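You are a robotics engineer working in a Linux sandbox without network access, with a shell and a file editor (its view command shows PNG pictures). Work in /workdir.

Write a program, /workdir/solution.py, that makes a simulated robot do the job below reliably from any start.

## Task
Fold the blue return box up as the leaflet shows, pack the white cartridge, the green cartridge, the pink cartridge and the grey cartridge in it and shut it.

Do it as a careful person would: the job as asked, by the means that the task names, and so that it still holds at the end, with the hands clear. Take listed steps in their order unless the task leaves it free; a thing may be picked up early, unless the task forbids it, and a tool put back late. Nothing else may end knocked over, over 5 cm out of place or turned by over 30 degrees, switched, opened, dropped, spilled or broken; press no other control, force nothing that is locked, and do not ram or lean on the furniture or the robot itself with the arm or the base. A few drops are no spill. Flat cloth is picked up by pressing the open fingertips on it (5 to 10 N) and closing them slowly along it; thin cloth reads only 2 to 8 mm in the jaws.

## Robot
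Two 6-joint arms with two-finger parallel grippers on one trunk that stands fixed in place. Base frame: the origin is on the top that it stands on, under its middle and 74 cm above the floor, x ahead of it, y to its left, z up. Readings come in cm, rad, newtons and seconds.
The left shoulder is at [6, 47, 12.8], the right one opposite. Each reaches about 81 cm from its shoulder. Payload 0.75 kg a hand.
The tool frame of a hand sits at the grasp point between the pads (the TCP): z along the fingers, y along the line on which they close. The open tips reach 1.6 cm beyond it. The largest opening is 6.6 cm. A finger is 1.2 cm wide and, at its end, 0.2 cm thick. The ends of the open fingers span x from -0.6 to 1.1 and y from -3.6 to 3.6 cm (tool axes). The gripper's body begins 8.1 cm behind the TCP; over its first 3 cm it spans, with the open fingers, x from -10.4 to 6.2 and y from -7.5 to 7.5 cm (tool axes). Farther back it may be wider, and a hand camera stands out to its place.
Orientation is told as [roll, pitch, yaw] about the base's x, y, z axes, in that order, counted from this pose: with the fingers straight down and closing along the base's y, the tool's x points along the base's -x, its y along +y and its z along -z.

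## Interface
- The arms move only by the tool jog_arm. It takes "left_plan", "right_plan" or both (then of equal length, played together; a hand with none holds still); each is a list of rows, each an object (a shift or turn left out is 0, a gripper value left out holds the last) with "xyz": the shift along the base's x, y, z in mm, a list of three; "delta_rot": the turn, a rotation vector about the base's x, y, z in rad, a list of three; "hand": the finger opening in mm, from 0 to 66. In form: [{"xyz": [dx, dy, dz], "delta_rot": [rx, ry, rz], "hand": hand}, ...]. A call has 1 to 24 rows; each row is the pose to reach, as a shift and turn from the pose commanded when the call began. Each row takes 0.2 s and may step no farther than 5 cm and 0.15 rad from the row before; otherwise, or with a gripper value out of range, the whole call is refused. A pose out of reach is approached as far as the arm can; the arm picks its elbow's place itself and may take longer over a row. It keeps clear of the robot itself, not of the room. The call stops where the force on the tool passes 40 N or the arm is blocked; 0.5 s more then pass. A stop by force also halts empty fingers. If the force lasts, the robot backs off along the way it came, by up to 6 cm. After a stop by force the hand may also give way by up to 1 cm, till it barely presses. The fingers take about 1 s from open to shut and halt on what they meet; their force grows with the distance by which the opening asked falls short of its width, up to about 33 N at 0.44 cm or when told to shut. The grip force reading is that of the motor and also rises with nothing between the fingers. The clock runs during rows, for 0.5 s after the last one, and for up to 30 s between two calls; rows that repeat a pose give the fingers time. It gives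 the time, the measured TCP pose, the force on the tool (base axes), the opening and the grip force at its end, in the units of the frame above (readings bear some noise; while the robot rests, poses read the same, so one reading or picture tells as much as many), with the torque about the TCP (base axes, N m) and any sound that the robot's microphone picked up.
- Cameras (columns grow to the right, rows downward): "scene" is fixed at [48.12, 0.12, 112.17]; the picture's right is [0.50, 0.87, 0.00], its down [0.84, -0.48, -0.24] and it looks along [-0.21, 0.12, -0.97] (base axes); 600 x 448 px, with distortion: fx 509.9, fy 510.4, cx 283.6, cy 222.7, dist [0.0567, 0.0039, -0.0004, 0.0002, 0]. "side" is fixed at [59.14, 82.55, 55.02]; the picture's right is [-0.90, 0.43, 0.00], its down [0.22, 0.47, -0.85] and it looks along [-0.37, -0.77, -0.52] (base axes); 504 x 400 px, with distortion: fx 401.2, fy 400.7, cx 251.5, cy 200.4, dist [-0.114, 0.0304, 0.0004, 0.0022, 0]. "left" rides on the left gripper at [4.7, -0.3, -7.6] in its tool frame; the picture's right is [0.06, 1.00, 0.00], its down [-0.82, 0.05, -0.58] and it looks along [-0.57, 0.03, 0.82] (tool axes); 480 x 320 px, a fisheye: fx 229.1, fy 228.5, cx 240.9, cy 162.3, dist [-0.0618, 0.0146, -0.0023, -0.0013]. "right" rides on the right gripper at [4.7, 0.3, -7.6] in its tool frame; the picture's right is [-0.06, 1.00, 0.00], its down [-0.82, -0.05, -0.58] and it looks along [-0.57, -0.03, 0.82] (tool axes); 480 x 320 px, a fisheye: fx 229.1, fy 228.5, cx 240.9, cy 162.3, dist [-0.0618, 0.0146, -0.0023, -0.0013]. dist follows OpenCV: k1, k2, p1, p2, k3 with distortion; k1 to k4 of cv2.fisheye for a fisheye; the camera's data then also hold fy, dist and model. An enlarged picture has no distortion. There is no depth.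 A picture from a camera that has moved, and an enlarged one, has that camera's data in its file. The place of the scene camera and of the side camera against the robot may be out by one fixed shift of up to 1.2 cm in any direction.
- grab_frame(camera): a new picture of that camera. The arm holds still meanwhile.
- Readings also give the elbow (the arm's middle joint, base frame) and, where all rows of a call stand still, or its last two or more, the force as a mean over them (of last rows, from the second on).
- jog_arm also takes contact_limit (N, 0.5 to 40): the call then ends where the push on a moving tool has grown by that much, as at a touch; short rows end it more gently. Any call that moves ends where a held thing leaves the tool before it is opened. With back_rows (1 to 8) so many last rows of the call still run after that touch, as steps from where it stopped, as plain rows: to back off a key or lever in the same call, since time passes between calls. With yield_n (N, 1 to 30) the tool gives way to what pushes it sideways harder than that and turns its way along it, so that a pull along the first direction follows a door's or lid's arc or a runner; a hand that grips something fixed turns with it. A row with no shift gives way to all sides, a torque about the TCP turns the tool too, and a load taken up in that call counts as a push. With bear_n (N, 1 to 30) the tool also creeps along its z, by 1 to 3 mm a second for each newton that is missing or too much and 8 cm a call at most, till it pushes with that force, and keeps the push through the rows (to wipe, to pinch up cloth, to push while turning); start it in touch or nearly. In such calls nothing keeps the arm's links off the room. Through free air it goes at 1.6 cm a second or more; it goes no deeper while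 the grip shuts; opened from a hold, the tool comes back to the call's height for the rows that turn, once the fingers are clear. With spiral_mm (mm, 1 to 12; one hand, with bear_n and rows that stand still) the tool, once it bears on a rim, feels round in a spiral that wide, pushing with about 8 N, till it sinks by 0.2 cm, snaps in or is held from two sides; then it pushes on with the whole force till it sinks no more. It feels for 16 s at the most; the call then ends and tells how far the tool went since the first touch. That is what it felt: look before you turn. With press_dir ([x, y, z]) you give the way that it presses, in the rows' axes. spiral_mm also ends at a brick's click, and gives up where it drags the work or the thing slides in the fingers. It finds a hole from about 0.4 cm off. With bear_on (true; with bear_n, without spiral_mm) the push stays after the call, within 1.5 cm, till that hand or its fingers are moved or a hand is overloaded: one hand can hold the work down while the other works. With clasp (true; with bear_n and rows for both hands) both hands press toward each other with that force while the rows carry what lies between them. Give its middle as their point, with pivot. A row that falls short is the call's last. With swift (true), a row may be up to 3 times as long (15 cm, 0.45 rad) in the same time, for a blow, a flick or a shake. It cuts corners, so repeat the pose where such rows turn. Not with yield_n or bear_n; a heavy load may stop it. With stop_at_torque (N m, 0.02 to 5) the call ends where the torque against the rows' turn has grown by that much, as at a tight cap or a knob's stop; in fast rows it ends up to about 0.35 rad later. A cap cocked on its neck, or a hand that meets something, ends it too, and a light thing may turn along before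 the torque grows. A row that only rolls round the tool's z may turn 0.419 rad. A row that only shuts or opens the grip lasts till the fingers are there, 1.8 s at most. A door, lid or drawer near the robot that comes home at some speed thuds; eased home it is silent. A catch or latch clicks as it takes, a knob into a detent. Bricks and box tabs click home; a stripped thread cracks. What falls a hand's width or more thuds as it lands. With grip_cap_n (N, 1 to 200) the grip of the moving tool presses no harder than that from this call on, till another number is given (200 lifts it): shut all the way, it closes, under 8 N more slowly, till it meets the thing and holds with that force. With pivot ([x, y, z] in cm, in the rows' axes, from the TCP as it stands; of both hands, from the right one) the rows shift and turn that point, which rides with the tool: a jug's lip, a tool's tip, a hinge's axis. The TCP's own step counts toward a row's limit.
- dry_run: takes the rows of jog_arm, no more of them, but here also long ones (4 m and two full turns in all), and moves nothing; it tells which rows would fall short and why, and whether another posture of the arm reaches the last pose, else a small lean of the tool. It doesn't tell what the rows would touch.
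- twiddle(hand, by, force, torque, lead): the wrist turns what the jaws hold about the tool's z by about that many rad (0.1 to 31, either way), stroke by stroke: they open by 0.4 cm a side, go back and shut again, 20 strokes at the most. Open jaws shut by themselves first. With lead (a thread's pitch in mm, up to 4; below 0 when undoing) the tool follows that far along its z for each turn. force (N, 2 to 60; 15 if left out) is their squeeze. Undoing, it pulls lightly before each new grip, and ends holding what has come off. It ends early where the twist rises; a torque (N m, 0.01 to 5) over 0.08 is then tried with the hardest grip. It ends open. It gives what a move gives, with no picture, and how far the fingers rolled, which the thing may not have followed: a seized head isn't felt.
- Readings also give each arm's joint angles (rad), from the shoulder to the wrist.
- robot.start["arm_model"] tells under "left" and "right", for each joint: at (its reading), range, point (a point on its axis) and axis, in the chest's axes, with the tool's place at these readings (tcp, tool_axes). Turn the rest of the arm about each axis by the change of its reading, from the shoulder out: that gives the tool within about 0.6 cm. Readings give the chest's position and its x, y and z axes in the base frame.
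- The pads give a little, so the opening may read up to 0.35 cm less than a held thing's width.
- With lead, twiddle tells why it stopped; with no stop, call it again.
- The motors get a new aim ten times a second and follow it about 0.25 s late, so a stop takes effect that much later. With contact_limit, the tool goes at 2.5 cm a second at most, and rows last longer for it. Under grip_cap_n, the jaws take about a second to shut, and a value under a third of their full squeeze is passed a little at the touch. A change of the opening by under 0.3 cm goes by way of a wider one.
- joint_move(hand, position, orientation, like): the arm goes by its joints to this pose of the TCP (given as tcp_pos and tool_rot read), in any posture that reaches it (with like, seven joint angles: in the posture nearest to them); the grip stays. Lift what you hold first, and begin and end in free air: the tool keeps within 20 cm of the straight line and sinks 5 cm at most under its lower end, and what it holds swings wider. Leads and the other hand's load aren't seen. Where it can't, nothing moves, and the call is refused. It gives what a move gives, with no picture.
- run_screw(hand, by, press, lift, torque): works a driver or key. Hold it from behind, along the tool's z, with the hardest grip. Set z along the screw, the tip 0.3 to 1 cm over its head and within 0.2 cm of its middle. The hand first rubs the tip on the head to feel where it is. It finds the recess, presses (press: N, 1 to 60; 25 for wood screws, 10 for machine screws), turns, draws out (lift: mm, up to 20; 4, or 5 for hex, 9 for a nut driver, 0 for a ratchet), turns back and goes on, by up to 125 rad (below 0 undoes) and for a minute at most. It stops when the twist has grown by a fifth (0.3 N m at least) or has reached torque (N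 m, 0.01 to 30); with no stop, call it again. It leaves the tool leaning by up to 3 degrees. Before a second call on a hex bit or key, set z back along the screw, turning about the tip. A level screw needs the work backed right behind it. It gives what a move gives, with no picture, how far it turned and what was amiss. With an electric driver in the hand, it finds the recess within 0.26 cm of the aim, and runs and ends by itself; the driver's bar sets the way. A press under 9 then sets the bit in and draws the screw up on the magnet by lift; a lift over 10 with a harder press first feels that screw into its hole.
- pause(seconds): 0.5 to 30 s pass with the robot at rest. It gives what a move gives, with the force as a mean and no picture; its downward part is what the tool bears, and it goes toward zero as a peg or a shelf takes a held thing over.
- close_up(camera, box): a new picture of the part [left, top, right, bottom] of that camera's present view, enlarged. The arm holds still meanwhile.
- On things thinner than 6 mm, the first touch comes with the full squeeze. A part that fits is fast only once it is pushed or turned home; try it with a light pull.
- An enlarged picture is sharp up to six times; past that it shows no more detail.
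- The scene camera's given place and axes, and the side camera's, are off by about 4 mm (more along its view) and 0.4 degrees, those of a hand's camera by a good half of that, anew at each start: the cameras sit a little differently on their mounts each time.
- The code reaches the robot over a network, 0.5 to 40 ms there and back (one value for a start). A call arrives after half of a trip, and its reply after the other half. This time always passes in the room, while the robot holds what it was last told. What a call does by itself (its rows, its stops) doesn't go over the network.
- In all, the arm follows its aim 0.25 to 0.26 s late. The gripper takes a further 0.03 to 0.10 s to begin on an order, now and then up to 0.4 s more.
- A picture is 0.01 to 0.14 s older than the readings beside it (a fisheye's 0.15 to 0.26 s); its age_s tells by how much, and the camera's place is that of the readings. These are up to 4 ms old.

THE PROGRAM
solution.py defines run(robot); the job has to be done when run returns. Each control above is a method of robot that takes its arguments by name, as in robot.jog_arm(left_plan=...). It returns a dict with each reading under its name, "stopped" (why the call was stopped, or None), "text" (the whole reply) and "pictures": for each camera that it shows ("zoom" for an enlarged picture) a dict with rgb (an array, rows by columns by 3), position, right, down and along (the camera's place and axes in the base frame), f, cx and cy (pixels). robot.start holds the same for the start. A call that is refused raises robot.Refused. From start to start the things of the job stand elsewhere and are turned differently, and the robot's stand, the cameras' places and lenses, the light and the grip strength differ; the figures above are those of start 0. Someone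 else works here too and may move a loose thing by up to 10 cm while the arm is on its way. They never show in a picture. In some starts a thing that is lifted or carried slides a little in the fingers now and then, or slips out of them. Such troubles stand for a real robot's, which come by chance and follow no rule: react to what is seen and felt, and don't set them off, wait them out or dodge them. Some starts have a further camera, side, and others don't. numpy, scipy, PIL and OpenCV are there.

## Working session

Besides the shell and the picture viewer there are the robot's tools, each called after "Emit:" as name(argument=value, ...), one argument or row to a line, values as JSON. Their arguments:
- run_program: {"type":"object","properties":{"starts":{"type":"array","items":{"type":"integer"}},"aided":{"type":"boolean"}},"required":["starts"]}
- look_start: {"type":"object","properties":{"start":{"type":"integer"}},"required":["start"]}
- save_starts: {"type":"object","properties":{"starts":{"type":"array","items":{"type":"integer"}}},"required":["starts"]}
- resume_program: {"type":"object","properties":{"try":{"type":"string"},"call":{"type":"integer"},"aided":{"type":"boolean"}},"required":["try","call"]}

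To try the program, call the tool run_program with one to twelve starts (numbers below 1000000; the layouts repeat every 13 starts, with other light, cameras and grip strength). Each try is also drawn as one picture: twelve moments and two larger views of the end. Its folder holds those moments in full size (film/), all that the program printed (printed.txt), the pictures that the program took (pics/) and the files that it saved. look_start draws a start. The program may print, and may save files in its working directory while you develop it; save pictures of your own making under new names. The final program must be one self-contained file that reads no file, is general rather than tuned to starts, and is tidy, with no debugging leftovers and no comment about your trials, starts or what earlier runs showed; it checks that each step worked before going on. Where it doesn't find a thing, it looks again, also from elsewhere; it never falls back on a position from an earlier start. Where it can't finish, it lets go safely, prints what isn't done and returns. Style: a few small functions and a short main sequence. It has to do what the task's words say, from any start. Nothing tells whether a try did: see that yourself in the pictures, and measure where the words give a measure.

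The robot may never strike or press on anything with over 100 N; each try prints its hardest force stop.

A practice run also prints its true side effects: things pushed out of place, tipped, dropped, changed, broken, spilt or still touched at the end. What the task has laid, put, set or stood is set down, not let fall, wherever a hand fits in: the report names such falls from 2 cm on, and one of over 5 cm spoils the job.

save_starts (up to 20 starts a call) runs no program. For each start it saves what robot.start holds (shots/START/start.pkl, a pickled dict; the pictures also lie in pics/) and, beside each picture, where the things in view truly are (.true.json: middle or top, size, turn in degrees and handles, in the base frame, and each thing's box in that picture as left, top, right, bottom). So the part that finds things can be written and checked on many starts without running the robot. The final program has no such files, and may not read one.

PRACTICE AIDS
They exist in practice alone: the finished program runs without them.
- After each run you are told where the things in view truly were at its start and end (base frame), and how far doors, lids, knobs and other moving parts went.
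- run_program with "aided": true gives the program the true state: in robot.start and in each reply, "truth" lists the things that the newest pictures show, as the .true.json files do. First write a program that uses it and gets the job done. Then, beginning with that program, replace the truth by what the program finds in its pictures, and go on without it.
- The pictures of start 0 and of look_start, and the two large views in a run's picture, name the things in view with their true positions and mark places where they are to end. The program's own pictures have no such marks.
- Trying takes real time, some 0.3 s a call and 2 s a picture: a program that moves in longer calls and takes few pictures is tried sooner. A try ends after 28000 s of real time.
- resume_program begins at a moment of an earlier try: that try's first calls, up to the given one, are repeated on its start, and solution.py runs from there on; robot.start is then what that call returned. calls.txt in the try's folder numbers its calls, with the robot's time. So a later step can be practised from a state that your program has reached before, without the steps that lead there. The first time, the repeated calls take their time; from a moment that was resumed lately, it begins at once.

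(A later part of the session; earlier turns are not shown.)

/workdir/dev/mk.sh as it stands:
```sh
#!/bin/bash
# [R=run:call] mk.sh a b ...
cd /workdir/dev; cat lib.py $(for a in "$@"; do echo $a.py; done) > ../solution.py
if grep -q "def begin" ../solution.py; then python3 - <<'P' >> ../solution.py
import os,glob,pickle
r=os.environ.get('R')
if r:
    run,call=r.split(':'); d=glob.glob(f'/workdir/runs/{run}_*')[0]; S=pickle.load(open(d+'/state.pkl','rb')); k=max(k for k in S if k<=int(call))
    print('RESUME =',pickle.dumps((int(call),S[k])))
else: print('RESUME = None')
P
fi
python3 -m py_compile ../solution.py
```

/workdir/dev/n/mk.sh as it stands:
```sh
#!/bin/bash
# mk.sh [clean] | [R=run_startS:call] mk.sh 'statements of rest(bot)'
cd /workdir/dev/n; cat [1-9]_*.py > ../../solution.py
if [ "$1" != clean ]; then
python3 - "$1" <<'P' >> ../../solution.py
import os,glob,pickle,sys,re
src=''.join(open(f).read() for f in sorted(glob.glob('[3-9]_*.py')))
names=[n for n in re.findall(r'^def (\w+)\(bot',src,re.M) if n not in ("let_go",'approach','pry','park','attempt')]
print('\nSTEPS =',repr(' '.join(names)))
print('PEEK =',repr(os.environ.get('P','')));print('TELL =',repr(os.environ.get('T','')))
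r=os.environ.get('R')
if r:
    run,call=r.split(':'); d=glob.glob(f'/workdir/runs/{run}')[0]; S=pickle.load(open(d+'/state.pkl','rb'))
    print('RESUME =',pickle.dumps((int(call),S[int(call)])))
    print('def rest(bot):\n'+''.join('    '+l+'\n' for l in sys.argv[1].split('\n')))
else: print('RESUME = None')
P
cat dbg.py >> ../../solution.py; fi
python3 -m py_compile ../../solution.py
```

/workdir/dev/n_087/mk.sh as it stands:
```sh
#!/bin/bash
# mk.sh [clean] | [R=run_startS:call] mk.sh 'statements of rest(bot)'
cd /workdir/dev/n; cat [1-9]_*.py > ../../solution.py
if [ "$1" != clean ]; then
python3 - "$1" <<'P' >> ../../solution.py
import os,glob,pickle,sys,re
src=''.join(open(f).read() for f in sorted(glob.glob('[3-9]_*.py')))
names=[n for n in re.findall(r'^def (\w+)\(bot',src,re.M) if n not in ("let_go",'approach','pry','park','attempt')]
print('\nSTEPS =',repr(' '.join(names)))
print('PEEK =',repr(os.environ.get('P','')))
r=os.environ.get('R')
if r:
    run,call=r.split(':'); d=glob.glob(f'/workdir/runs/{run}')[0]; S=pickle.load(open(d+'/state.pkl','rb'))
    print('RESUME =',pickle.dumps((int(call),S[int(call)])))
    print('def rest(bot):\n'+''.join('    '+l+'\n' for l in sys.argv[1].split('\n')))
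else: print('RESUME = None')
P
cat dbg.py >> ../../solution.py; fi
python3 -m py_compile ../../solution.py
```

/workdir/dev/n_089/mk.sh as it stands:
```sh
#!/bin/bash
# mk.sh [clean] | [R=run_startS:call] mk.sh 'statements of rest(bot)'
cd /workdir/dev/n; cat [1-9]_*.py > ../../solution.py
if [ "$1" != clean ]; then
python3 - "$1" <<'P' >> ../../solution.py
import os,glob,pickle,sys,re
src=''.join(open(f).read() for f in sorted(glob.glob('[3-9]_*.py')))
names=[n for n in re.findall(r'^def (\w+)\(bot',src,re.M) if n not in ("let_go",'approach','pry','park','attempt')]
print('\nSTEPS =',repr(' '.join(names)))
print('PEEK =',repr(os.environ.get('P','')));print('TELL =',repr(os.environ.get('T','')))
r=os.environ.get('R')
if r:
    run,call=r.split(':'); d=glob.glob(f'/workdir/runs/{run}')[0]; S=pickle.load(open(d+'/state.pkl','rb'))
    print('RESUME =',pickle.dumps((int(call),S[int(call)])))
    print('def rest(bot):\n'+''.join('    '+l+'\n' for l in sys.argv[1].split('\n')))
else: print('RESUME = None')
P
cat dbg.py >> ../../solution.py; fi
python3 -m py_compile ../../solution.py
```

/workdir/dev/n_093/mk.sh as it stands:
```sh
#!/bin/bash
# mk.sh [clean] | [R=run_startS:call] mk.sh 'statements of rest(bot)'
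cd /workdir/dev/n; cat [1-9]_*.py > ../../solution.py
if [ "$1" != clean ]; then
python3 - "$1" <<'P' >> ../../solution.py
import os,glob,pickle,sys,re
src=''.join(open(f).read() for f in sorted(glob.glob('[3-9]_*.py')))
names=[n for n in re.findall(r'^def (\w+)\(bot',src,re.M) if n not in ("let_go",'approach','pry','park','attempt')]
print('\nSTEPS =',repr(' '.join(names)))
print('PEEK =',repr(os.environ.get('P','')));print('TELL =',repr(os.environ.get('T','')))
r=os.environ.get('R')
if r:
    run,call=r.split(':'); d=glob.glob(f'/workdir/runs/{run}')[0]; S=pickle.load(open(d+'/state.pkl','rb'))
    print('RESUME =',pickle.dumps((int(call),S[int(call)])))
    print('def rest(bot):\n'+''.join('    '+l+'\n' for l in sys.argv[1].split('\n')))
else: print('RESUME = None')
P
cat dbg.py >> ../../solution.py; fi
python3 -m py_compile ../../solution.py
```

```bash
cd /workdir/dev/n; cat 1_arms.py dbg.py; cat lg.sh sum.sh
```

```text
"""Folds the blue return box, packs the four cartridges in it and shuts it. Lengths are in cm."""
import re
from collections import namedtuple
from functools import cached_property, partial
from itertools import compress, product, starmap

import cv2
import numpy as np
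from scipy.ndimage import maximum_filter1d
from scipy.optimize import least_squares
from scipy.spatial.transform import Rotation

X, Y, Z = np.eye(3)
DOWN = [0, 0, -1]
LEFT, RIGHT = SIDES = ("left", "right")
SHOULDER = {LEFT: np.array([6, 47, 12.8]), RIGHT: np.array([6, -47, 12.8])}
UPPER_ARM, FOREARM, WRIST, ELBOW_CRANK = 30.6, 30.0, 20.0, .1974
GIVE = 6e-5  # how far an arm gives, per newton and squared reach
TIP, OPEN = 1.6, 6.6
HANGING = np.diag([-1., 1, -1])


class Failed(Exception):
    """A step did not come off."""


def check(condition, trouble):
    if not condition:
        raise Failed(trouble)


# ---------------------------------------------------------------- poses: (position, tool axes)

def unit(v):
    return np.asarray(v, float) / (np.linalg.norm(v, axis=-1, keepdims=True) + 1e-12)


def rot(v):
    return Rotation.from_rotvec(v).as_matrix()


def rotvec(R):
    return Rotation.from_matrix(R).as_rotvec()


def slope(toward, degrees):
    """The direction that dips by so many degrees below a level one."""
    return np.cos(np.radians(degrees)) * toward - np.sin(np.radians(degrees)) * Z


def aimed(along, mount):
    """Tool axes with the fingers along the first direction and the gripper's bulky side toward the second."""
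    z = unit(along)
    x = -unit(mount - z * (z @ mount))
    return np.column_stack([x, np.cross(z, x), z])


def tip_at(point, R, gap=0., finger=-Z):
    """The pose that puts a fingertip (the one on the given side, by default the lower) on a point."""
    side = np.sign(np.round(R[:, 1] @ finger, 1))
    return point - R @ [.25, side * gap / 2, TIP], R


def shifted(pose, by):
    return pose[0] + by, pose[1]


def backed(pose, by):
    return shifted(pose, -by * pose[1][:, 2])


def twisted(pose, twist):
    return pose[0] + twist[:3], rot(twist[3:]) @ pose[1]


def between(a, b):
    """The twist that leads from one pose to another."""
    return np.r_[b[0] - a[0], rotvec(b[1] @ a[1].T)]


def line(a, b, step=3., rows=1):
    """Poses from a (left out) to b."""
    twist = between(a, b)
    count = int(np.ceil(max(rows, np.linalg.norm(twist[:3]) / step, np.linalg.norm(twist[3:]) / .1)))
    return [twisted(a, twist * k / count) for k in range(1, count + 1)]


# ---------------------------------------------------------------- the arms

def joints(side, pose, raised):
    """The joints' angles at a pose, the wrist bent up (raised) or down, and the tool's twist for a turn of each."""
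    p, R = pose
    shoulder, wrist = SHOULDER[side], p - WRIST * R[:, 2]
    d = wrist - shoulder
    out = unit([d[0], d[1], 0])
    far = min(np.linalg.norm(d), UPPER_ARM + FOREARM - .01)
    lift = np.arctan2(d[2], d @ out) + np.arccos((UPPER_ARM**2 + far**2 - FOREARM**2) / (2 * UPPER_ARM * far))
    bend = np.arccos((UPPER_ARM**2 + FOREARM**2 - far**2) / (2 * UPPER_ARM * FOREARM))
    elbow = shoulder + UPPER_ARM * (np.cos(lift) * out + np.sin(lift) * Z)
    along, across = -np.cos(lift + bend) * out - np.sin(lift + bend) * Z, np.cross(Z, out)
    below, way, mirror = np.cross(across, along), -1 if raised else 1, -1 if side == LEFT else 1
    pitch = way * np.arccos(np.clip(R[:, 2] @ along, -1, 1))
    swivel = np.arctan2(way * R[:, 2] @ across, way * R[:, 2] @ below)
    x = rot(along * swivel) @ rot(across * pitch) @ below
    roll = np.arctan2(np.cross(x, R[:, 0]) @ R[:, 2], x @ R[:, 0])
    angles = [mirror * np.arctan2(d[1], d[0]), np.pi / 2 - lift - ELBOW_CRANK, np.pi - bend + ELBOW_CRANK,
              mirror * swivel, pitch, mirror * roll]
    axes = np.array([mirror * Z, across, across, mirror * along, rot(along * swivel) @ across, mirror * R[:, 2]])
    points = np.array([shoulder, shoulder, elbow, wrist, wrist, wrist])
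    return np.array(angles), np.hstack([np.cross(axes, p - points), axes]).T


class Arm:
    """One arm's true pose and aim, with allowances for its joints' offsets, sag and friction."""

    def __init__(self, side, reading):
        self.side = side
        self.errors = np.zeros(15)  # six joints' offsets, the shift of its foot, the shift and turn of its camera
        self.sag, self.drag, self.adrift = np.zeros(6), np.zeros(3), False
        self.read(reading)
        self.aim = self.sent = self.pose

    def read(self, reading):
        turn = Rotation.from_euler("xyz", reading[self.side + "_tool_rot"]).as_matrix()
        self.told = np.array(reading[self.side + "_tcp_pos"]), turn @ HANGING
        self.raised = reading[self.side + "_joint angles"][5] < 0
        self.gap, self.force = reading[self.side + "_finger_gap"], reading[self.side + "_finger_force"]

    def error(self, pose, raised):
        """The twist from where the tool is read to where it is."""
        return joints(self.side, pose, raised)[1] @ self.errors[:6] + np.r_[self.errors[6:9], 0, 0, 0]

    @property
    def pose(self):
        return twisted(self.told, self.error(self.told, self.raised))

    @property
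    def lag(self):
        return self.pose[0] - self.aim[0]

    def lead(self, pose):
        """The twist by which a command has to lead this pose, apart from the sag."""
        reach = np.linalg.norm((backed(pose, 10)[0] - SHOULDER[self.side])[:2])
        friction = joints(self.side, pose, self.raised)[1][:, :3] @ (self.drag * [.0035, .00033 * reach, .007])
        return friction - self.error(pose, self.raised)

    def command(self, pose):
        """The pose to ask for so that the tool gets from its last aim to this one."""
        turn = joints(self.side, pose, self.raised)[0] - joints(self.side, self.aim, self.raised)[0]
        self.drag = np.clip(self.drag + turn[:3] / .002, -1, 1)
        self.aim = pose
        return twisted(pose, self.sag + self.lead(pose))

    def guess(self, press=0):
        """After the robot has changed its command by itself: aims at the present pose, or below it if it presses."""
        self.aim = shifted(self.pose, -GIVE * press * np.sum((self.pose[0] - SHOULDER[self.side])[:2]**2) * Z)
        self.sent, self.adrift = self.command(self.aim), True

    def learn(self):
        """In free air: takes the present pose as the aim and keeps what it lags behind the command."""
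        if self.adrift:
            self.guess()
        self.aim, self.adrift = self.pose, False
        self.sag = between(self.aim, self.sent) - self.lead(self.aim)

    def rows(self, path):
        """Rows for jog_arm that lead through the poses."""
        rows, start = [], self.sent
        for pose in path:
            step = between(self.sent, self.command(pose))
            excess = max(1, np.linalg.norm(step[:3]) / 4.9, np.linalg.norm(step[3:]) / .148)
            self.sent = twisted(self.sent, step / excess)
            twist = between(start, self.sent)
            rows.append({"xyz": (10 * twist[:3]).tolist(), "delta_rot": twist[3:].tolist()})
        return rows


class Bot:
    """The robot's moves, in true poses."""

    def __init__(self, robot):
        self.robot = robot
        self.arms = {side: Arm(side, robot.start) for side in SIDES}
        self.clicked, self.short = False, False

    def call(self, name, **args):
        reply = getattr(self.robot, name)(**args)
        self.clicked |= "click" in reply["text"]
        if "left_tcp_pos" in reply:
            for arm in self.arms.values():
                arm.read(reply)
            self.short = "out of reach" in reply["text"]
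        return reply

    def play(self, paths, gaps=None, **options):
        """Runs the hands through lists of poses; returns why it ended early, if it did."""
        done, count = 0, max(map(len, paths.values()))
        while done < count:
            part = range(done, min(done + 24, count))
            plans = {side + "_plan": self.arms[side].rows([path[min(k, len(path) - 1)] for k in part])
                     for side, path in paths.items()}
            for side, gap in (gaps or {}).items():
                for row, k in zip(plans[side + "_plan"], part):
                    row["hand"] = 10. * np.broadcast_to(gap, count)[k]
            stopped = self.call("jog_arm", **plans, **options)["stopped"]
            for arm in map(self.arms.get, paths):
                if stopped:
                    arm.sent, arm.aim, arm.adrift = arm.told, arm.pose, False
                elif self.short or "bear_n" in options:
                    arm.guess(options.get("bear_n", 0))
            if stopped and "passed its limit" in stopped:
                for side in set(SIDES) - set(paths):
                    self.arms[side].guess()
            if stopped and "held thing left" in stopped:
                done += int(re.search(r"row (\d+)", stopped)[1])
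            elif stopped or self.short:
                return stopped or "out of reach"
            else:
                done = part.stop
        return None

    def move(self, side, poses, gap=None, step=3.):
        """Straight lines through the poses."""
        path = [self.arms[side].aim]
        for pose in poses:
            path += line(path[-1], pose, step)
        return self.play({side: path[1:]}, None if gap is None else {side: gap})

    def shift(self, side, *shifts, gap=None, step=3.):
        """Straight lines through shifts from where the hand is."""
        return self.move(side, [shifted(self.arms[side].aim, by) for by in shifts], gap, step)

    def follow(self, side, keys, pose):
        """Runs through the poses given by rows of key values, the last of which is the opening."""
        values = np.concatenate([np.linspace(a, b, 5)[1:] for a, b in zip(keys, keys[1:])])
        return self.play({side: [pose(*value) for value in values]}, {side: values[:, -1]})

    def grip(self, side, gap=0., force=200):
        self.play({side: [self.arms[side].aim] * 6}, {side: gap}, grip_cap_n=force)
        return self.arms[side].gap

    def bear(self, side, force, rows=7, **options):
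        """Lets the hand down on what is under it."""
        return self.play({side: [self.arms[side].aim] * rows}, bear_n=force, press_dir=DOWN, **options)

    def try_swing(self, side, pose, raised=False):
        """By the joints, through free air; returns whether the robot found a way."""
        arm = self.arms[side]
        p, R = goal = twisted(pose, -arm.error(pose, raised))
        before, after = joints(side, arm.told, arm.raised)[0], joints(side, goal, raised)[0]
        try:
            self.call("joint_move", hand=side, position=p.tolist(), like=np.insert(after, 2, 0).tolist(),
                      orientation=Rotation.from_matrix(R @ HANGING).as_euler("xyz").tolist())
        except self.robot.Refused:
            return False
        arm.sent, arm.drag, arm.adrift = goal, np.sign(after - before)[:3], False
        arm.learn()
        return True

    def park(self, side):
        self.try_swing(side, (SHOULDER[side] * [0, .94, 0] + [26, 0, 26], aimed(-Z, X)))

    def swing(self, side, pose, raised=False):
        if not self.try_swing(side, pose, raised):
            self.park(side)
            check(self.try_swing(side, pose, raised), f"the {side} arm finds no way")

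    def settle(self, side):
        """In free air: makes up for what the tool still lacks of its aim."""
        arm = self.arms[side]
        goal = arm.aim
        for _ in range(4):
            arm.learn()
            if np.linalg.norm(goal[0] - arm.pose[0]) < .12 or self.short:
                return
            self.play({side: [goal] * 2})
        arm.learn()


# ================================================================ DEBUG
import pickle, functools, traceback, copy
np.set_printoptions(precision=2, suppress=True, linewidth=200)
D = {"n": 0, "truth": {}, "off": np.zeros(3), "looks": [], "states": {}, "depth": 0}
NAMES = {"front wall": "front", "back wall": "back", "lid": "lid", "tuck flap": "tuck"}
for _s, _e in (("left", -1), ("right", 1)):
    for _a, _b in (("outer wall", "outer"), ("wall top", "top"), ("inner wall", "inner"), ("front ear", "front ear"), ("back ear", "back ear"), ("lid wing", "wing")):
        NAMES[_s + " " + _a] = (_b, _e)
def short(k): return k[0].upper() if isinstance(k, str) else "".join(w[0] for w in k[0].split()) + "+-"[k[1] < 0]
def log(*a): print(D["n"], *a, file=open("log.txt", "a"))
_call = Bot.call
def dbg_call(s, name, **kw):
    D["n"] += 1
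    try: r = _call(s, name, **kw)
    except Exception as e:
        log("REFUSED", name, str(e)[:150]); raise
    for t in r.get("truth") or []: D["truth"][t["name"].replace("blue return box ", "")] = t | {"n": D["n"]}
    if "left_tcp_pos" in r: D["last"] = r
    if name in ("jog_arm", "joint_move", "pause"):
        for l in r.get("text", "").split("\n"):
            if l.strip() and not re.match(r"t:|left_|right_|chest|(left|right) joints allow|stops so far", l): log("  !", l[:170])
    return r
Bot.call = dbg_call
def true_state(since):
    T = {k: t for k, t in D["truth"].items() if t["n"] > since}
    t = T.get("blue return box")
    return (np.array([*t["centre"][:2], t["yaw"]]) if t else None), {NAMES[k]: t["now"] for k, t in T.items() if k in NAMES and "now" in t}, (t or {}).get("tilt")
_measure = measure
def measure(views, *a):
    b = _measure(views, *a); D["sup"] = support(views, b); return b
_sv, _hv, _look = Worker.scene_view, Worker.hand_view, Worker.look
def sv(s, *a, **k):
    v = _sv(s, *a, **k); D.setdefault("views", []).append(v); return v
def hv(s, *a, **k):
    v = _hv(s, *a, **k); D.setdefault("views", []).append(v); return v
def pack_view(v): return ({k: (cv2.imencode(".png", x)[1] if k == "rgb" else x) for k, x in v.picture.items()}, v.eye, v.axes)
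def look(s, *sides, unsure=()):
    n0, before = D["n"], s.box; D["views"] = []
    r = _look(s, *sides, unsure=unsure)
    place, folds, tilt = true_state(n0)
    if place is not None and not s.box.folds and not s.arms[LEFT].errors.any(): D["off"] = (s.box.place - place) * [1, 1, 0]
    err = "" if place is None else f"err {(s.box.place - place - D['off']).round(1)}" + (f" tilt {tilt}" if tilt else "")
    sup = D["sup"]; err += f" SUP {sup}" * (sup < 90) + f" MOVED {r:.1f}" * int(r > 2)
    log("   look", "".join(x[0] for x in sides), s.box.place.round(1), err, " ".join(f"{short(k)}={v:.0f}" + (f"/{folds[k]:.0f}" if k in folds else "") for k, v in s.box.folds.items()),
        " ".join(f"{short(k)}=/{v:.0f}" for k, v in folds.items() if k not in s.box.folds and abs(v) > 3))
    pickle.dump({"n": D["n"], "step": D.get("step"), "views": [pack_view(v) for v in D["views"]], "before": (before.place, before.folds), "after": (s.box.place, s.box.folds), "unsure": unsure,
                 "truth": (place, folds), "off": D["off"]}, open("looks.pkl", "ab"))
    return r
Worker.scene_view, Worker.hand_view, Worker.look = sv, hv, look
_grip, _bear, _play = Bot.grip, Bot.bear, Bot.play
def state(s, h):
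    a = s.arms[h]; b = s.box
    return f"{h[0]} tip {((a.pose[0] + a.pose[1] @ [.25, 0, TIP] - b.origin) @ b.R).round(1)} F {np.round(D['last'][h + '_ft_force'])} gap {a.gap}"
def peek(s, *hands):
    n0 = D["n"]; s.call("grab_frame", camera="scene"); place, folds, tilt = true_state(n0)
    ch = {k: v for k, v in folds.items() if abs(v - D.setdefault("seen", {}).get(k, 0)) > 1.5}; D["seen"].update(ch)
    log("     peek", "" if place is None else (place + D["off"] - s.box.place).round(1), tilt or "", *[state(s, h) for h in hands], " ".join(f"{short(k)}={v:.0f}" for k, v in ch.items()))
def tell(s, h, tag=""):
    n0 = D["n"]; s.call("grab_frame", camera="scene"); s.call("grab_frame", camera=LEFT); s.call("grab_frame", camera=RIGHT); place, folds, tilt = true_state(n0); e = END[h]
    f = lambda *ks: "/".join("-" if folds.get(k) is None else f"{folds[k]:.0f}" for k in ks)
    log("  tell", tag, state(s, h), "f", D["last"][h + "_finger_force"], f"tilt {tilt}" if tilt else "", "" if place is None else (place + D["off"] - s.box.place).round(1),
        "oti", f(*[(k, e) for k in ("outer", "top", "inner")]), "FB", f("front", "back"), "ears", f(("front ear", e), ("back ear", e)), "CLICK" * s.clicked)
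def grip_(s, h, gap=0., force=200):
    r = _grip(s, h, gap, force); gap = round(gap, 2); log("   grip", gap, state(s, h)); return r
def bear_(s, h, f, *a, **k):
    r = _bear(s, h, f, *a, **k); log("   bear", f, state(s, h)); return r
def play_(s, paths, *a, **k):
    r = _play(s, paths, *a, **k)
    if any(D.get("step", "").startswith(x) for x in PEEK.split()) and max(map(len, paths.values())) > 2: peek(s, *(SIDES if 'tuck' in D['step'] else paths))
    if any(D.get("step", "").startswith(x) for x in TELL.split()) and max(map(len, paths.values())) > 2 and len(paths) == 1: tell(s, *paths)
    for h in paths:
        e = s.arms[h].pose[0] - paths[h][-1][0]
        if np.linalg.norm(e) > 1. and "bear_n" not in k: log("   lag", (e @ s.box.R).round(1), state(s, h))
    return r
Bot.grip, Bot.bear, Bot.play = grip_, bear_, play_
def snap(bot):
    arms = {h: {k: v for k, v in vars(a).items()} for h, a in bot.arms.items()}
    D["states"][D["n"]] = copy.deepcopy({"arms": arms, "box": (bot.box.place, bot.box.folds) if bot.box else None, "off": D["off"],
                                         "more": {k: v for k, v in vars(bot).items() if k not in ("robot", "arms", "box", "scene")}})
    pickle.dump(D["states"], open("state.pkl", "wb"))
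def traced(f):
    @functools.wraps(f)
    def g(bot, *a, **k):
        outer = D.get("step", "")
        D["step"] = f.__name__ + str([x if isinstance(x, (str, int, float)) else x.top[:2].round(1).tolist() if hasattr(x, 'top') else '.' for x in a]); snap(bot)
        log(">>", D["step"], "t", round(D.get("last", {}).get("t", 0)))
        try: return f(bot, *a, **k)
        except Failed as e:
            log("FAILED", f.__name__, e); raise
        finally: snap(bot); D["step"] = outer
    return g
for _n in STEPS.split():
    if _n in globals(): globals()[_n] = traced(globals()[_n])
_run = run
def resumed(robot):
    bot = Worker(robot); D["n"], st = pickle.loads(RESUME); D["last"] = robot.start
    for h, a in bot.arms.items(): vars(a).update(st["arms"][h])
    bot.box = Box(*st["box"][0], st["box"][1]); D["off"] = st["off"]; vars(bot).update(st["more"]); bot.scene_view()
    return bot
def run(robot):
    try:
        if RESUME: rest(resumed(robot))
        else: _run(robot)
    except Failed as e: print("FAILED", D["n"], D.get("step"), e)
    except Exception: print(traceback.format_exc()[-700:])
    print("calls", D["n"])
def tuck_state(s, tag=""):
    n0 = D["n"]; s.call("grab_frame", camera="scene"); s.call("grab_frame", camera=LEFT); s.call("grab_frame", camera=RIGHT); place, folds, tilt = true_state(n0)
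    b = Box(*(place + D["off"]), s.box.folds | folds); h, S, N = lid_axes(b, lean(b)); f = np.radians(b.folds["tuck"])
    tip = lambda side: s.arms[side].pose[0] + s.arms[side].pose[1] @ [.25, 0, TIP]
    r, l = tip(RIGHT) - h - 13 * S, tip(LEFT) - h
    log("  tuck", tag, b.place.round(1), f"tilt {tilt}", "B L T F", *[round(b.folds[k]) for k in ("back", "lid", "tuck", "front")], "r,off", np.round([r @ (np.cos(f) * S + np.sin(f) * N), r @ (np.sin(f) * S - np.cos(f) * N)], 1),
        "pinch", np.round([l @ b.U, l @ S, l @ N], 1), "lagL", (s.arms[LEFT].lag @ b.R).round(1), "lagR", (s.arms[RIGHT].lag @ b.R).round(1))

_ts = Bot.try_swing
def ts_(s, h, pose, raised=False):
    r = _ts(s, h, pose, raised)
    if r and s.arms[h].raised != raised: log("   BRANCH", h, joints(h, pose, raised)[0])
    return r
Bot.try_swing = ts_
_play2 = Bot.play
def play2(s, paths, *a, **k):
    was = {h: s.arms[h].raised for h in paths}
    r = _play2(s, paths, *a, **k)
    for h in paths:
        q = np.array([joints(h, p, was[h])[0] for p in paths[h]])
        if s.arms[h].raised != was[h] or np.abs(q[:, [3, 5]]).max() > 2.95 or np.abs(q[:, 4]).min() < .12:
            log("   JOINT", h, was[h], s.arms[h].raised, np.abs(q[:, [3, 5]]).max(0), np.abs(q[:, 4]).min().round(2))
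    return r
Bot.play = play2
#!/bin/bash
# lg.sh RUN [from-call [to-call]] : log, showing only folds that changed
python3 - "$@" <<'P'
import sys,glob,re
a=sys.argv; lo=int(a[2]) if len(a)>2 else 0; hi=int(a[3]) if len(a)>3 else 1e9; last={}
for l in open(sorted(glob.glob(f'/workdir/runs/{a[1]}'))[0]+'/log.txt'):
    l=l.rstrip(); n=int(l.split()[0])
    if ' look ' in l:
        def f(m):
            k,e,t=m[1],m[2],m[3]; old=last.get(k,(None,None)); last[k]=(e,t or old[1])
            return m[0] if e!=old[0] or t and (old[1] is None or abs(int(t)-int(old[1]))>2) else ''
        l=re.sub(r' ([a-zA-Z]+[+-]?)=(-?\d*)(?:/(-?\d+))?',f,l)
        m=re.search(r'err \[(.*?)\]',l)
        if m and all(abs(float(x))<t for x,t in zip(m[1].split(),(.25,.25,1))):
            l=l.replace(m[0],'')
            if '=' not in l and 'tilt' not in l and last.get('pl') and all(abs(float(x)-y)<t for x,y,t in zip(re.search(r'\[(.*?)\]',l)[1].split(),last['pl'],(.4,.4,1.5))): continue
        last['pl']=[float(x) for x in re.search(r'\[(.*?)\]',l)[1].split()]
    if lo<=n<=hi: print(re.sub(r'\. ',' ',re.sub(r' +',' ',l)).replace('.]',']').replace('[ ','[').replace(' ]',']').replace('; the commanded pose is now the measured one','')[:170])
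P
#!/bin/bash
# sum.sh RUN : troubles in every start of a run
for d in $(ls -d /workdir/runs/$1_start* | sort -t t -k4 -n); do r=$(basename $d); echo "== $r $(tail -1 $d/log.txt | cut -c1-60)"; /workdir/dev/n/lg.sh $r | awk '/>>/{s=$3} /FAILED|passed its|REFUSED|SUP|MOVED|out of reach|blocked|thud|tilt [3-9]|tilt [1-9][0-9]/{print s, $0}' | cut -c1-130 | head -${2:-10}; done
```

```bash
cd /workdir/dev/n; T="roll_end['left'] lift_end['left'" ./mk.sh; ls /workdir/runs | tail -30
```

```text
094_start44
094_start45
094_start46
094_start47
094_start48
094_start49
094_start50
094_start51
094_start52
094_start53
094_start54
094_start55
095_start51
095_start53
095_start54
095_start55
096_start55
097_start55
098_start56
098_start57
098_start58
098_start59
098_start60
098_start61
098_start62
098_start63
098_start64
098_start65
098_start66
098_start67
```

Emit:
run_program(
  starts=[58,61,64,65],
  aided=true,
)

```text
start 58: the program ran to its end; ended at 576 s after 527 calls; force stops 1, the hardest at 40 N; side effects: none; picture: runs/099_start58/film.png
truly, at the start (base frame, cm): blue return box middle [26.6, -2.1, 0.2], turned 98.0 degrees; white cartridge middle [36.8, 40.4, 1.5], turned 115.0 degrees; blue return box inside top [26.2, -2.2, 0.3], turned 98.0 degrees; green cartridge middle [30.6, 37.9, 1.5], turned 109.0 degrees; pink cartridge middle [24.4, 35.3, 1.5], turned 115.0 degrees; grey cartridge middle [18.2, 32.8, 1.5], turned 109.0 degrees; small filter tray middle [27.5, 36.6, 0.6], turned 112.0 degrees; blue return box left inner wall middle [29.6, -22.8, 0.2], turned to 0.0 degrees (shut 90.0, open 0.0); blue return box left wall top middle [29.1, -19.4, 0.2], turned to 0.0 degrees (shut 90.0, open 0.0); blue return box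 left outer wall middle [28.6, -16.0, 0.2], turned to 0.0 degrees (shut 90.0, open 0.0); blue return box left front ear middle [38.1, -14.1, 0.2], turned to -0.0 degrees (shut 90.0, open 0.0); blue return box right inner wall middle [23.6, 18.6, 0.2], turned to 0.0 degrees (shut 90.0, open 0.0); blue return box left back ear middle [18.9, -16.8, 0.2], turned to 0.0 degrees (shut 90.0, open 0.0); blue return box right wall top middle [24.1, 15.2, 0.2], turned to 0.0 degrees (shut 90.0, open 0.0); blue return box right front ear middle [34.3, 12.6, 0.2], turned to -0.0 degrees (shut 90.0, open 0.0); blue return box right outer wall middle [24.6, 11.7, 0.2], turned to 0.0 degrees (shut 90.0, open 0.0)
truly, at the end (base frame, cm): blue return box middle [30.7, -6.8, 0.2], turned 84.0 degrees; white cartridge middle [36.8, 40.4, 1.5], turned 115.0 degrees; blue return box inside top [30.3, -6.7, 0.3], turned 84.0 degrees; green cartridge middle [30.6, 37.9, 1.5], turned 109.0 degrees; pink cartridge middle [24.4, 35.3, 1.5], turned 115.0 degrees; grey cartridge middle [18.2, 32.8, 1.5], turned 109.0 degrees; small filter tray middle [27.5, 36.6, 0.6], turned 112.0 degrees; blue return box left inner wall middle [28.4, -27.5, 1.4], turned to 0.1 degrees (shut 90.0, open 0.0); blue return box left lid wing middle [18.4, -17.6, 12.3], turned to -0.4 degrees (shut 90.0, open 0.0); blue return box left wall top middle [28.8, -24.1, 1.0], turned to 0.0 degrees (shut 90.0, open 0.0); blue return box left back ear middle [24.3, -17.8, 3.9], turned to 66.6 degrees (shut 90.0, open 0.0); blue return box left outer wall middle [29.2, -20.7, 0.6], turned to 7.2 degrees (shut 90.0, open 0.0); blue return box left front ear middle [33.7, -18.5, 3.6], turned to 74.2 degrees (shut 90.0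, open 0.0); blue return box tuck flap middle [16.7, -5.2, 20.9], turned to -0.0 degrees (shut 90.0, open 0.0); blue return box right lid wing middle [21.2, 6.4, 12.4], turned to 3.6 degrees (shut 90.0, open 0.0); blue return box lid middle [19.8, -5.6, 12.2], turned to 0.1 degrees (shut 90.0, open 0.0)
truly, parts that move: blue return box left inner wall turns from 90 (shut) to 0 (open) degrees: 0 at the start, 0 to 1.7 on the way, 0.1 at the end; blue return box left wall top turns from 90 (shut) to 0 (open) degrees: 0 at the start, -0.5 to 1.1 on the way, 0 at the end; blue return box left outer wall turns from 90 (shut) to 0 (open) degrees: 0 at the start, -3.5 to 18.1 on the way, 7.2 at the end; blue return box left front ear turns from 90 (shut) to 0 (open) degrees: -0 at the start, -18.9 to 127.2 on the way, 74.2 at the end; blue return box right inner wall turns from 90 (shut) to 0 (open) degrees: 0 at the start, -25.4 to 112.6 on the way, 65.9 at the end; blue return box left back ear turns from 90 (shut) to 0 (open) degrees: 0 at the start, -10.4 to 123.4 on the way, 66.6 at the end; blue return box right wall top turns from 90 (shut) to 0 (open) degrees: 0 at the start, -22.3 to 76.9 on the way, 43.1 at the end; blue return box right front ear turns from 90 (shut) to 0 (open) degrees: -0 at the start, -21.4 to 110.9 on the way, 86.9 at the end
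Trying again: the flat box did not slide to its place.
Trying again: the end wall springs open.
Trying again: the end wall springs open.
Stopped: the end wall springs open. Not done: the left end wall, the right end wall, packing, the lid's wings, shutting the lid.
calls 527

start 61: the program ran to its end; ended at 1114 s after 833 calls; force stops 0; side effects: none; picture: runs/099_start61/film.png
truly, at the start (base frame, cm): blue return box middle [25.5, -5.5, 0.2], turned 64.0 degrees; white cartridge middle [30.4, 46.5, 1.5], turned 166.0 degrees; blue return box inside top [25.1, -5.4, 0.3], turned 64.0 degrees; green cartridge middle [28.5, 40.1, 1.5], turned 160.0 degrees; pink cartridge middle [26.6, 33.7, 1.5], turned 166.0 degrees; grey cartridge middle [24.6, 27.3, 1.5], turned 160.0 degrees; blue return box right outer wall middle [31.5, 7.1, 0.2], turned to 0.0 degrees (shut 90.0, open 0.0); blue return box right wall top middle [33.0, 10.2, 0.2], turned to 0.0 degrees (shut 90.0, open 0.0); blue return box right back ear middle [22.6, 10.8, 0.2], turned to 0.0 degrees (shut 90.0, open 0.0); blue return box right front ear middle [40.0, 2.4, 0.2], turned to -0.0 degrees (shut 90.0, open 0.0); blue return box back wall middle [16.6, -1.3, 0.2], turned to -0.0 degrees (shut 90.0, open 0.0); blue return box front wall middle [34.3, -9.8, 0.2], turned to 0.0 degrees (shut 90.0, open 0.0); blue return box right inner wall middle [34.5, 13.3, 0.2], turned to 0.0 degrees (shut 90.0, open 0.0); small filter tray middle [27.5, 36.9, 0.6], turned 163.0 degrees; blue return box right lid wing middle [13.0, 13.8, 0.2], turned to 0.0 degrees (shut 90.0, open 0.0); blue return box lid middle [7.9, 2.9, 0.2], turned to -0.0 degrees (shut 90.0, open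 0.0)
truly, at the end (base frame, cm): blue return box middle [25.9, -5.3, 0.2], turned 90.0 degrees; white cartridge middle [23.5, -11.2, 1.4], turned -178.0 degrees; blue return box inside top [25.5, -5.3, 0.3], turned 90.0 degrees; green cartridge middle [23.2, -3.4, 1.4], turned -178.0 degrees; pink cartridge middle [28.7, -6.4, 1.4], turned -179.0 degrees; grey cartridge middle [28.6, 0.3, 1.4], turned -179.0 degrees; small filter tray middle [27.5, 36.9, 0.6], turned 163.0 degrees; blue return box left wall top middle [25.8, -15.9, 6.4], turned to 93.5 degrees (shut 90.0, open 0.0); blue return box left outer wall middle [25.8, -16.2, 3.3], turned to 89.6 degrees (shut 90.0, open 0.0); blue return box left back ear middle [22.2, -15.8, 3.1], turned to 89.6 degrees (shut 90.0, open 0.0); blue return box left inner wall middle [25.8, -15.5, 3.3], turned to 85.9 degrees (shut 90.0, open 0.0); blue return box left front ear middle [29.5, -15.9, 3.2], turned to 89.6 degrees (shut 90.0, open 0.0); blue return box left lid wing middle [25.9, -14.6, 3.9], turned to 100.9 degrees (shut 90.0, open 0.0); blue return box right wall top middle [26.0, 5.2, 6.4], turned to 92.4 degrees (shut 90.0, open 0.0); blue return box right outer wall middle [26.0, 5.5, 3.3], turned to 89.6 degrees (shut 90.0, open 0.0); blue return box right back ear middle [22.4, 5.2, 3.1], turned to 89.6 degrees (shut 90.0, open 0.0)
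truly, parts that move: blue return box right outer wall turns from 90 (shut) to 0 (open) degrees: 0 at the start, -0.3 to 91.2 on the way, 89.6 at the end; blue return box right wall top turns from 90 (shut) to 0 (open) degrees: 0 at the start, -0.1 to 98.1 on the way, 92.4 at the end; blue return box right back ear turns from 90 (shut) to 0 (open) degrees: 0 at the start, -21.4 to 124.4 on the way, 89.6 at the end; blue return box right front ear turns from 90 (shut) to 0 (open) degrees: -0 at the start, -20.8 to 115.1 on the way, 89.6 at the end; blue return box back wall turns from 90 (shut) to 0 (open) degrees: -0 at the start, -0 to 91.2 on the way, 91.2 at the end; blue return box front wall turns from 90 (shut) to 0 (open) degrees: 0 at the start, 0 to 92.1 on the way, 89.2 at the end; blue return box right inner wall turns from 90 (shut) to 0 (open) degrees: 0 at the start, 0 to 111 on the way, 87 at the end; blue return box right lid wing turns from 90 (shut) to 0 (open) degrees: 0 at the start, 0 to 172 on the way, 103.3 at the end
Trying again: the back wall is not upright.
calls 833

start 64: the program ran to its end; ended at 1123 s after 869 calls; force stops 0; side effects: none; picture: runs/099_start64/film.png
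truly, at the start (base frame, cm): blue return box middle [23.8, -3.0, 0.2], turned 84.0 degrees; white cartridge middle [25.3, 32.2, 1.5], turned 99.0 degrees; blue return box inside top [23.4, -2.9, 0.3], turned 84.0 degrees; green cartridge middle [18.7, 31.5, 1.5], turned 93.0 degrees; pink cartridge middle [12.0, 30.8, 1.5], turned 99.0 degrees; grey cartridge middle [5.4, 30.1, 1.5], turned 93.0 degrees; blue return box left inner wall middle [21.6, -23.8, 0.2], turned to 0.0 degrees (shut 90.0, open 0.0); blue return box left front ear middle [32.0, -17.4, 0.2], turned to -0.0 degrees (shut 90.0, open 0.0); blue return box left wall top middle [21.9, -20.4, 0.2], turned to 0.0 degrees (shut 90.0, open 0.0); small filter tray middle [15.3, 31.1, 0.6], turned 96.0 degrees; blue return box right inner wall middle [25.9, 17.8, 0.2], turned to 0.0 degrees (shut 90.0, open 0.0); blue return box left outer wall middle [22.3, -16.9, 0.2], turned to 0.0 degrees (shut 90.0, open 0.0); blue return box right wall top middle [25.6, 14.4, 0.2], turned to 0.0 degrees (shut 90.0, open 0.0); blue return box right front ear middle [34.8, 9.4, 0.2], turned to -0.0 degrees (shut 90.0, open 0.0); blue return box right outer wall middle [25.2, 10.9, 0.2], turned to 0.0 degrees (shut 90.0, open 0.0)
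truly, at the end (base frame, cm): blue return box middle [26.7, -3.7, 0.2], turned 85.0 degrees; white cartridge middle [22.6, -8.3, 1.4], turned -173.0 degrees; blue return box inside top [26.3, -3.6, 0.3], turned 85.0 degrees; green cartridge middle [24.1, -1.7, 1.4], turned 176.0 degrees; pink cartridge middle [29.0, -5.9, 1.4], turned 176.0 degrees; grey cartridge middle [29.7, 0.8, 1.4], turned 176.0 degrees; small filter tray middle [15.3, 31.1, 0.6], turned 96.0 degrees; blue return box left wall top middle [25.7, -14.2, 6.4], turned to 92.9 degrees (shut 90.0, open 0.0); blue return box left outer wall middle [25.7, -14.5, 3.3], turned to 89.6 degrees (shut 90.0, open 0.0); blue return box left front ear middle [29.4, -14.5, 3.2], turned to 89.6 degrees (shut 90.0, open 0.0); blue return box left inner wall middle [25.7, -13.8, 3.3], turned to 86.4 degrees (shut 90.0, open 0.0); blue return box left lid wing middle [25.8, -13.2, 3.9], turned to 94.7 degrees (shut 90.0, open 0.0); blue return box left back ear middle [22.1, -13.8, 3.1], turned to 89.6 degrees (shut 90.0, open 0.0); blue return box right wall top middle [27.6, 6.8, 6.4], turned to 91.7 degrees (shut 90.0, open 0.0); blue return box right outer wall middle [27.7, 7.1, 3.3], turned to 89.6 degrees (shut 90.0, open 0.0); blue return box right back ear middle [24.1, 7.1, 3.1], turned to 89.6 degrees (shut 90.0, open 0.0)
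truly, parts that move: blue return box left inner wall turns from 90 (shut) to 0 (open) degrees: 0 at the start, 0 to 110.8 on the way, 86.4 at the end; blue return box left front ear turns from 90 (shut) to 0 (open) degrees: -0 at the start, -15.3 to 107.8 on the way, 89.6 at the end; blue return box left wall top turns from 90 (shut) to 0 (open) degrees: 0 at the start, -0.4 to 98.6 on the way, 92.9 at the end; blue return box right inner wall turns from 90 (shut) to 0 (open) degrees: 0 at the start, 0 to 109.9 on the way, 87.6 at the end; blue return box left outer wall turns from 90 (shut) to 0 (open) degrees: 0 at the start, -4.5 to 91 on the way, 89.6 at the end; blue return box right wall top turns from 90 (shut) to 0 (open) degrees: 0 at the start, -0.1 to 98.2 on the way, 91.7 at the end; blue return box right front ear turns from 90 (shut) to 0 (open) degrees: -0 at the start, -20.8 to 107.9 on the way, 89.6 at the end; blue return box right outer wall turns from 90 (shut) to 0 (open) degrees: 0 at the start, -0.4 to 90.9 on the way, 89.6 at the end
calls 869

start 65: the program ran to its end; ended at 1074 s after 843 calls; force stops 0; side effects: none; picture: runs/099_start65/film.png
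truly, at the start (base frame, cm): blue return box middle [26.3, -10.1, 0.2], turned 69.0 degrees; white cartridge middle [33.4, 44.7, 1.5], turned 168.0 degrees; blue return box inside top [26.0, -9.9, 0.3], turned 69.0 degrees; green cartridge middle [31.7, 38.2, 1.5], turned 162.0 degrees; pink cartridge middle [30.0, 31.8, 1.5], turned 168.0 degrees; grey cartridge middle [28.3, 25.3, 1.5], turned 162.0 degrees; blue return box right outer wall middle [31.3, 3.0, 0.2], turned to 0.0 degrees (shut 90.0, open 0.0); blue return box right wall top middle [32.6, 6.2, 0.2], turned to 0.0 degrees (shut 90.0, open 0.0); blue return box right back ear middle [22.1, 6.0, 0.2], turned to 0.0 degrees (shut 90.0, open 0.0); blue return box right inner wall middle [33.8, 9.5, 0.2], turned to 0.0 degrees (shut 90.0, open 0.0); blue return box right front ear middle [40.2, -0.9, 0.2], turned to -0.0 degrees (shut 90.0, open 0.0); blue return box back wall middle [17.2, -6.6, 0.2], turned to -0.0 degrees (shut 90.0, open 0.0); blue return box front wall middle [35.5, -13.6, 0.2], turned to 0.0 degrees (shut 90.0, open 0.0); blue return box right lid wing middle [12.3, 8.2, 0.2], turned to 0.0 degrees (shut 90.0, open 0.0); blue return box lid middle [8.2, -3.1, 0.2], turned to -0.0 degrees (shut 90.0, open 0.0); blue return box left outer wall middle [21.3, -23.2, 0.2], turned to 0.0 degrees (shut 90.0, open 0.0)
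truly, at the end (base frame, cm): blue return box middle [27.5, -3.7, 0.2], turned 85.0 degrees; white cartridge middle [24.7, -8.5, 1.4], turned 176.0 degrees; blue return box inside top [27.1, -3.6, 0.3], turned 85.0 degrees; green cartridge middle [24.5, -2.0, 1.4], turned 177.0 degrees; pink cartridge middle [30.5, 0.8, 1.4], turned 176.0 degrees; grey cartridge middle [30.3, -5.3, 1.4], turned 176.0 degrees; small filter tray middle [30.8, 35.0, 0.6], turned 165.0 degrees; blue return box left wall top middle [26.5, -14.1, 6.4], turned to 93.8 degrees (shut 90.0, open 0.0); blue return box left outer wall middle [26.5, -14.5, 3.3], turned to 89.6 degrees (shut 90.0, open 0.0); blue return box left front ear middle [30.2, -14.5, 3.2], turned to 89.6 degrees (shut 90.0, open 0.0); blue return box left inner wall middle [26.5, -13.8, 3.3], turned to 85.6 degrees (shut 90.0, open 0.0); blue return box left lid wing middle [26.6, -13.1, 3.9], turned to 94.7 degrees (shut 90.0, open 0.0); blue return box left back ear middle [22.9, -13.8, 3.1], turned to 89.6 degrees (shut 90.0, open 0.0); blue return box right wall top middle [28.5, 6.8, 6.5], turned to 90.9 degrees (shut 90.0, open 0.0); blue return box right outer wall middle [28.5, 7.1, 3.3], turned to 89.6 degrees (shut 90.0, open 0.0); blue return box right back ear middle [24.9, 7.1, 3.1], turned to 89.6 degrees (shut 90.0, open 0.0)
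truly, parts that move: blue return box right outer wall turns from 90 (shut) to 0 (open) degrees: 0 at the start, -0.2 to 91 on the way, 89.6 at the end; blue return box right wall top turns from 90 (shut) to 0 (open) degrees: 0 at the start, -0.3 to 98.2 on the way, 90.9 at the end; blue return box right back ear turns from 90 (shut) to 0 (open) degrees: 0 at the start, -20.8 to 123.6 on the way, 89.6 at the end; blue return box right inner wall turns from 90 (shut) to 0 (open) degrees: 0 at the start, 0 to 110.6 on the way, 88.4 at the end; blue return box right front ear turns from 90 (shut) to 0 (open) degrees: -0 at the start, -21.2 to 108.5 on the way, 89.6 at the end; blue return box back wall turns from 90 (shut) to 0 (open) degrees: -0 at the start, -0 to 92 on the way, 91.1 at the end; blue return box front wall turns from 90 (shut) to 0 (open) degrees: 0 at the start, 0 to 92.1 on the way, 89.2 at the end; blue return box right lid wing turns from 90 (shut) to 0 (open) degrees: 0 at the start, -0.8 to 172 on the way, 103.2 at the end
Trying again: the flat box did not slide to its place.
calls 843
```

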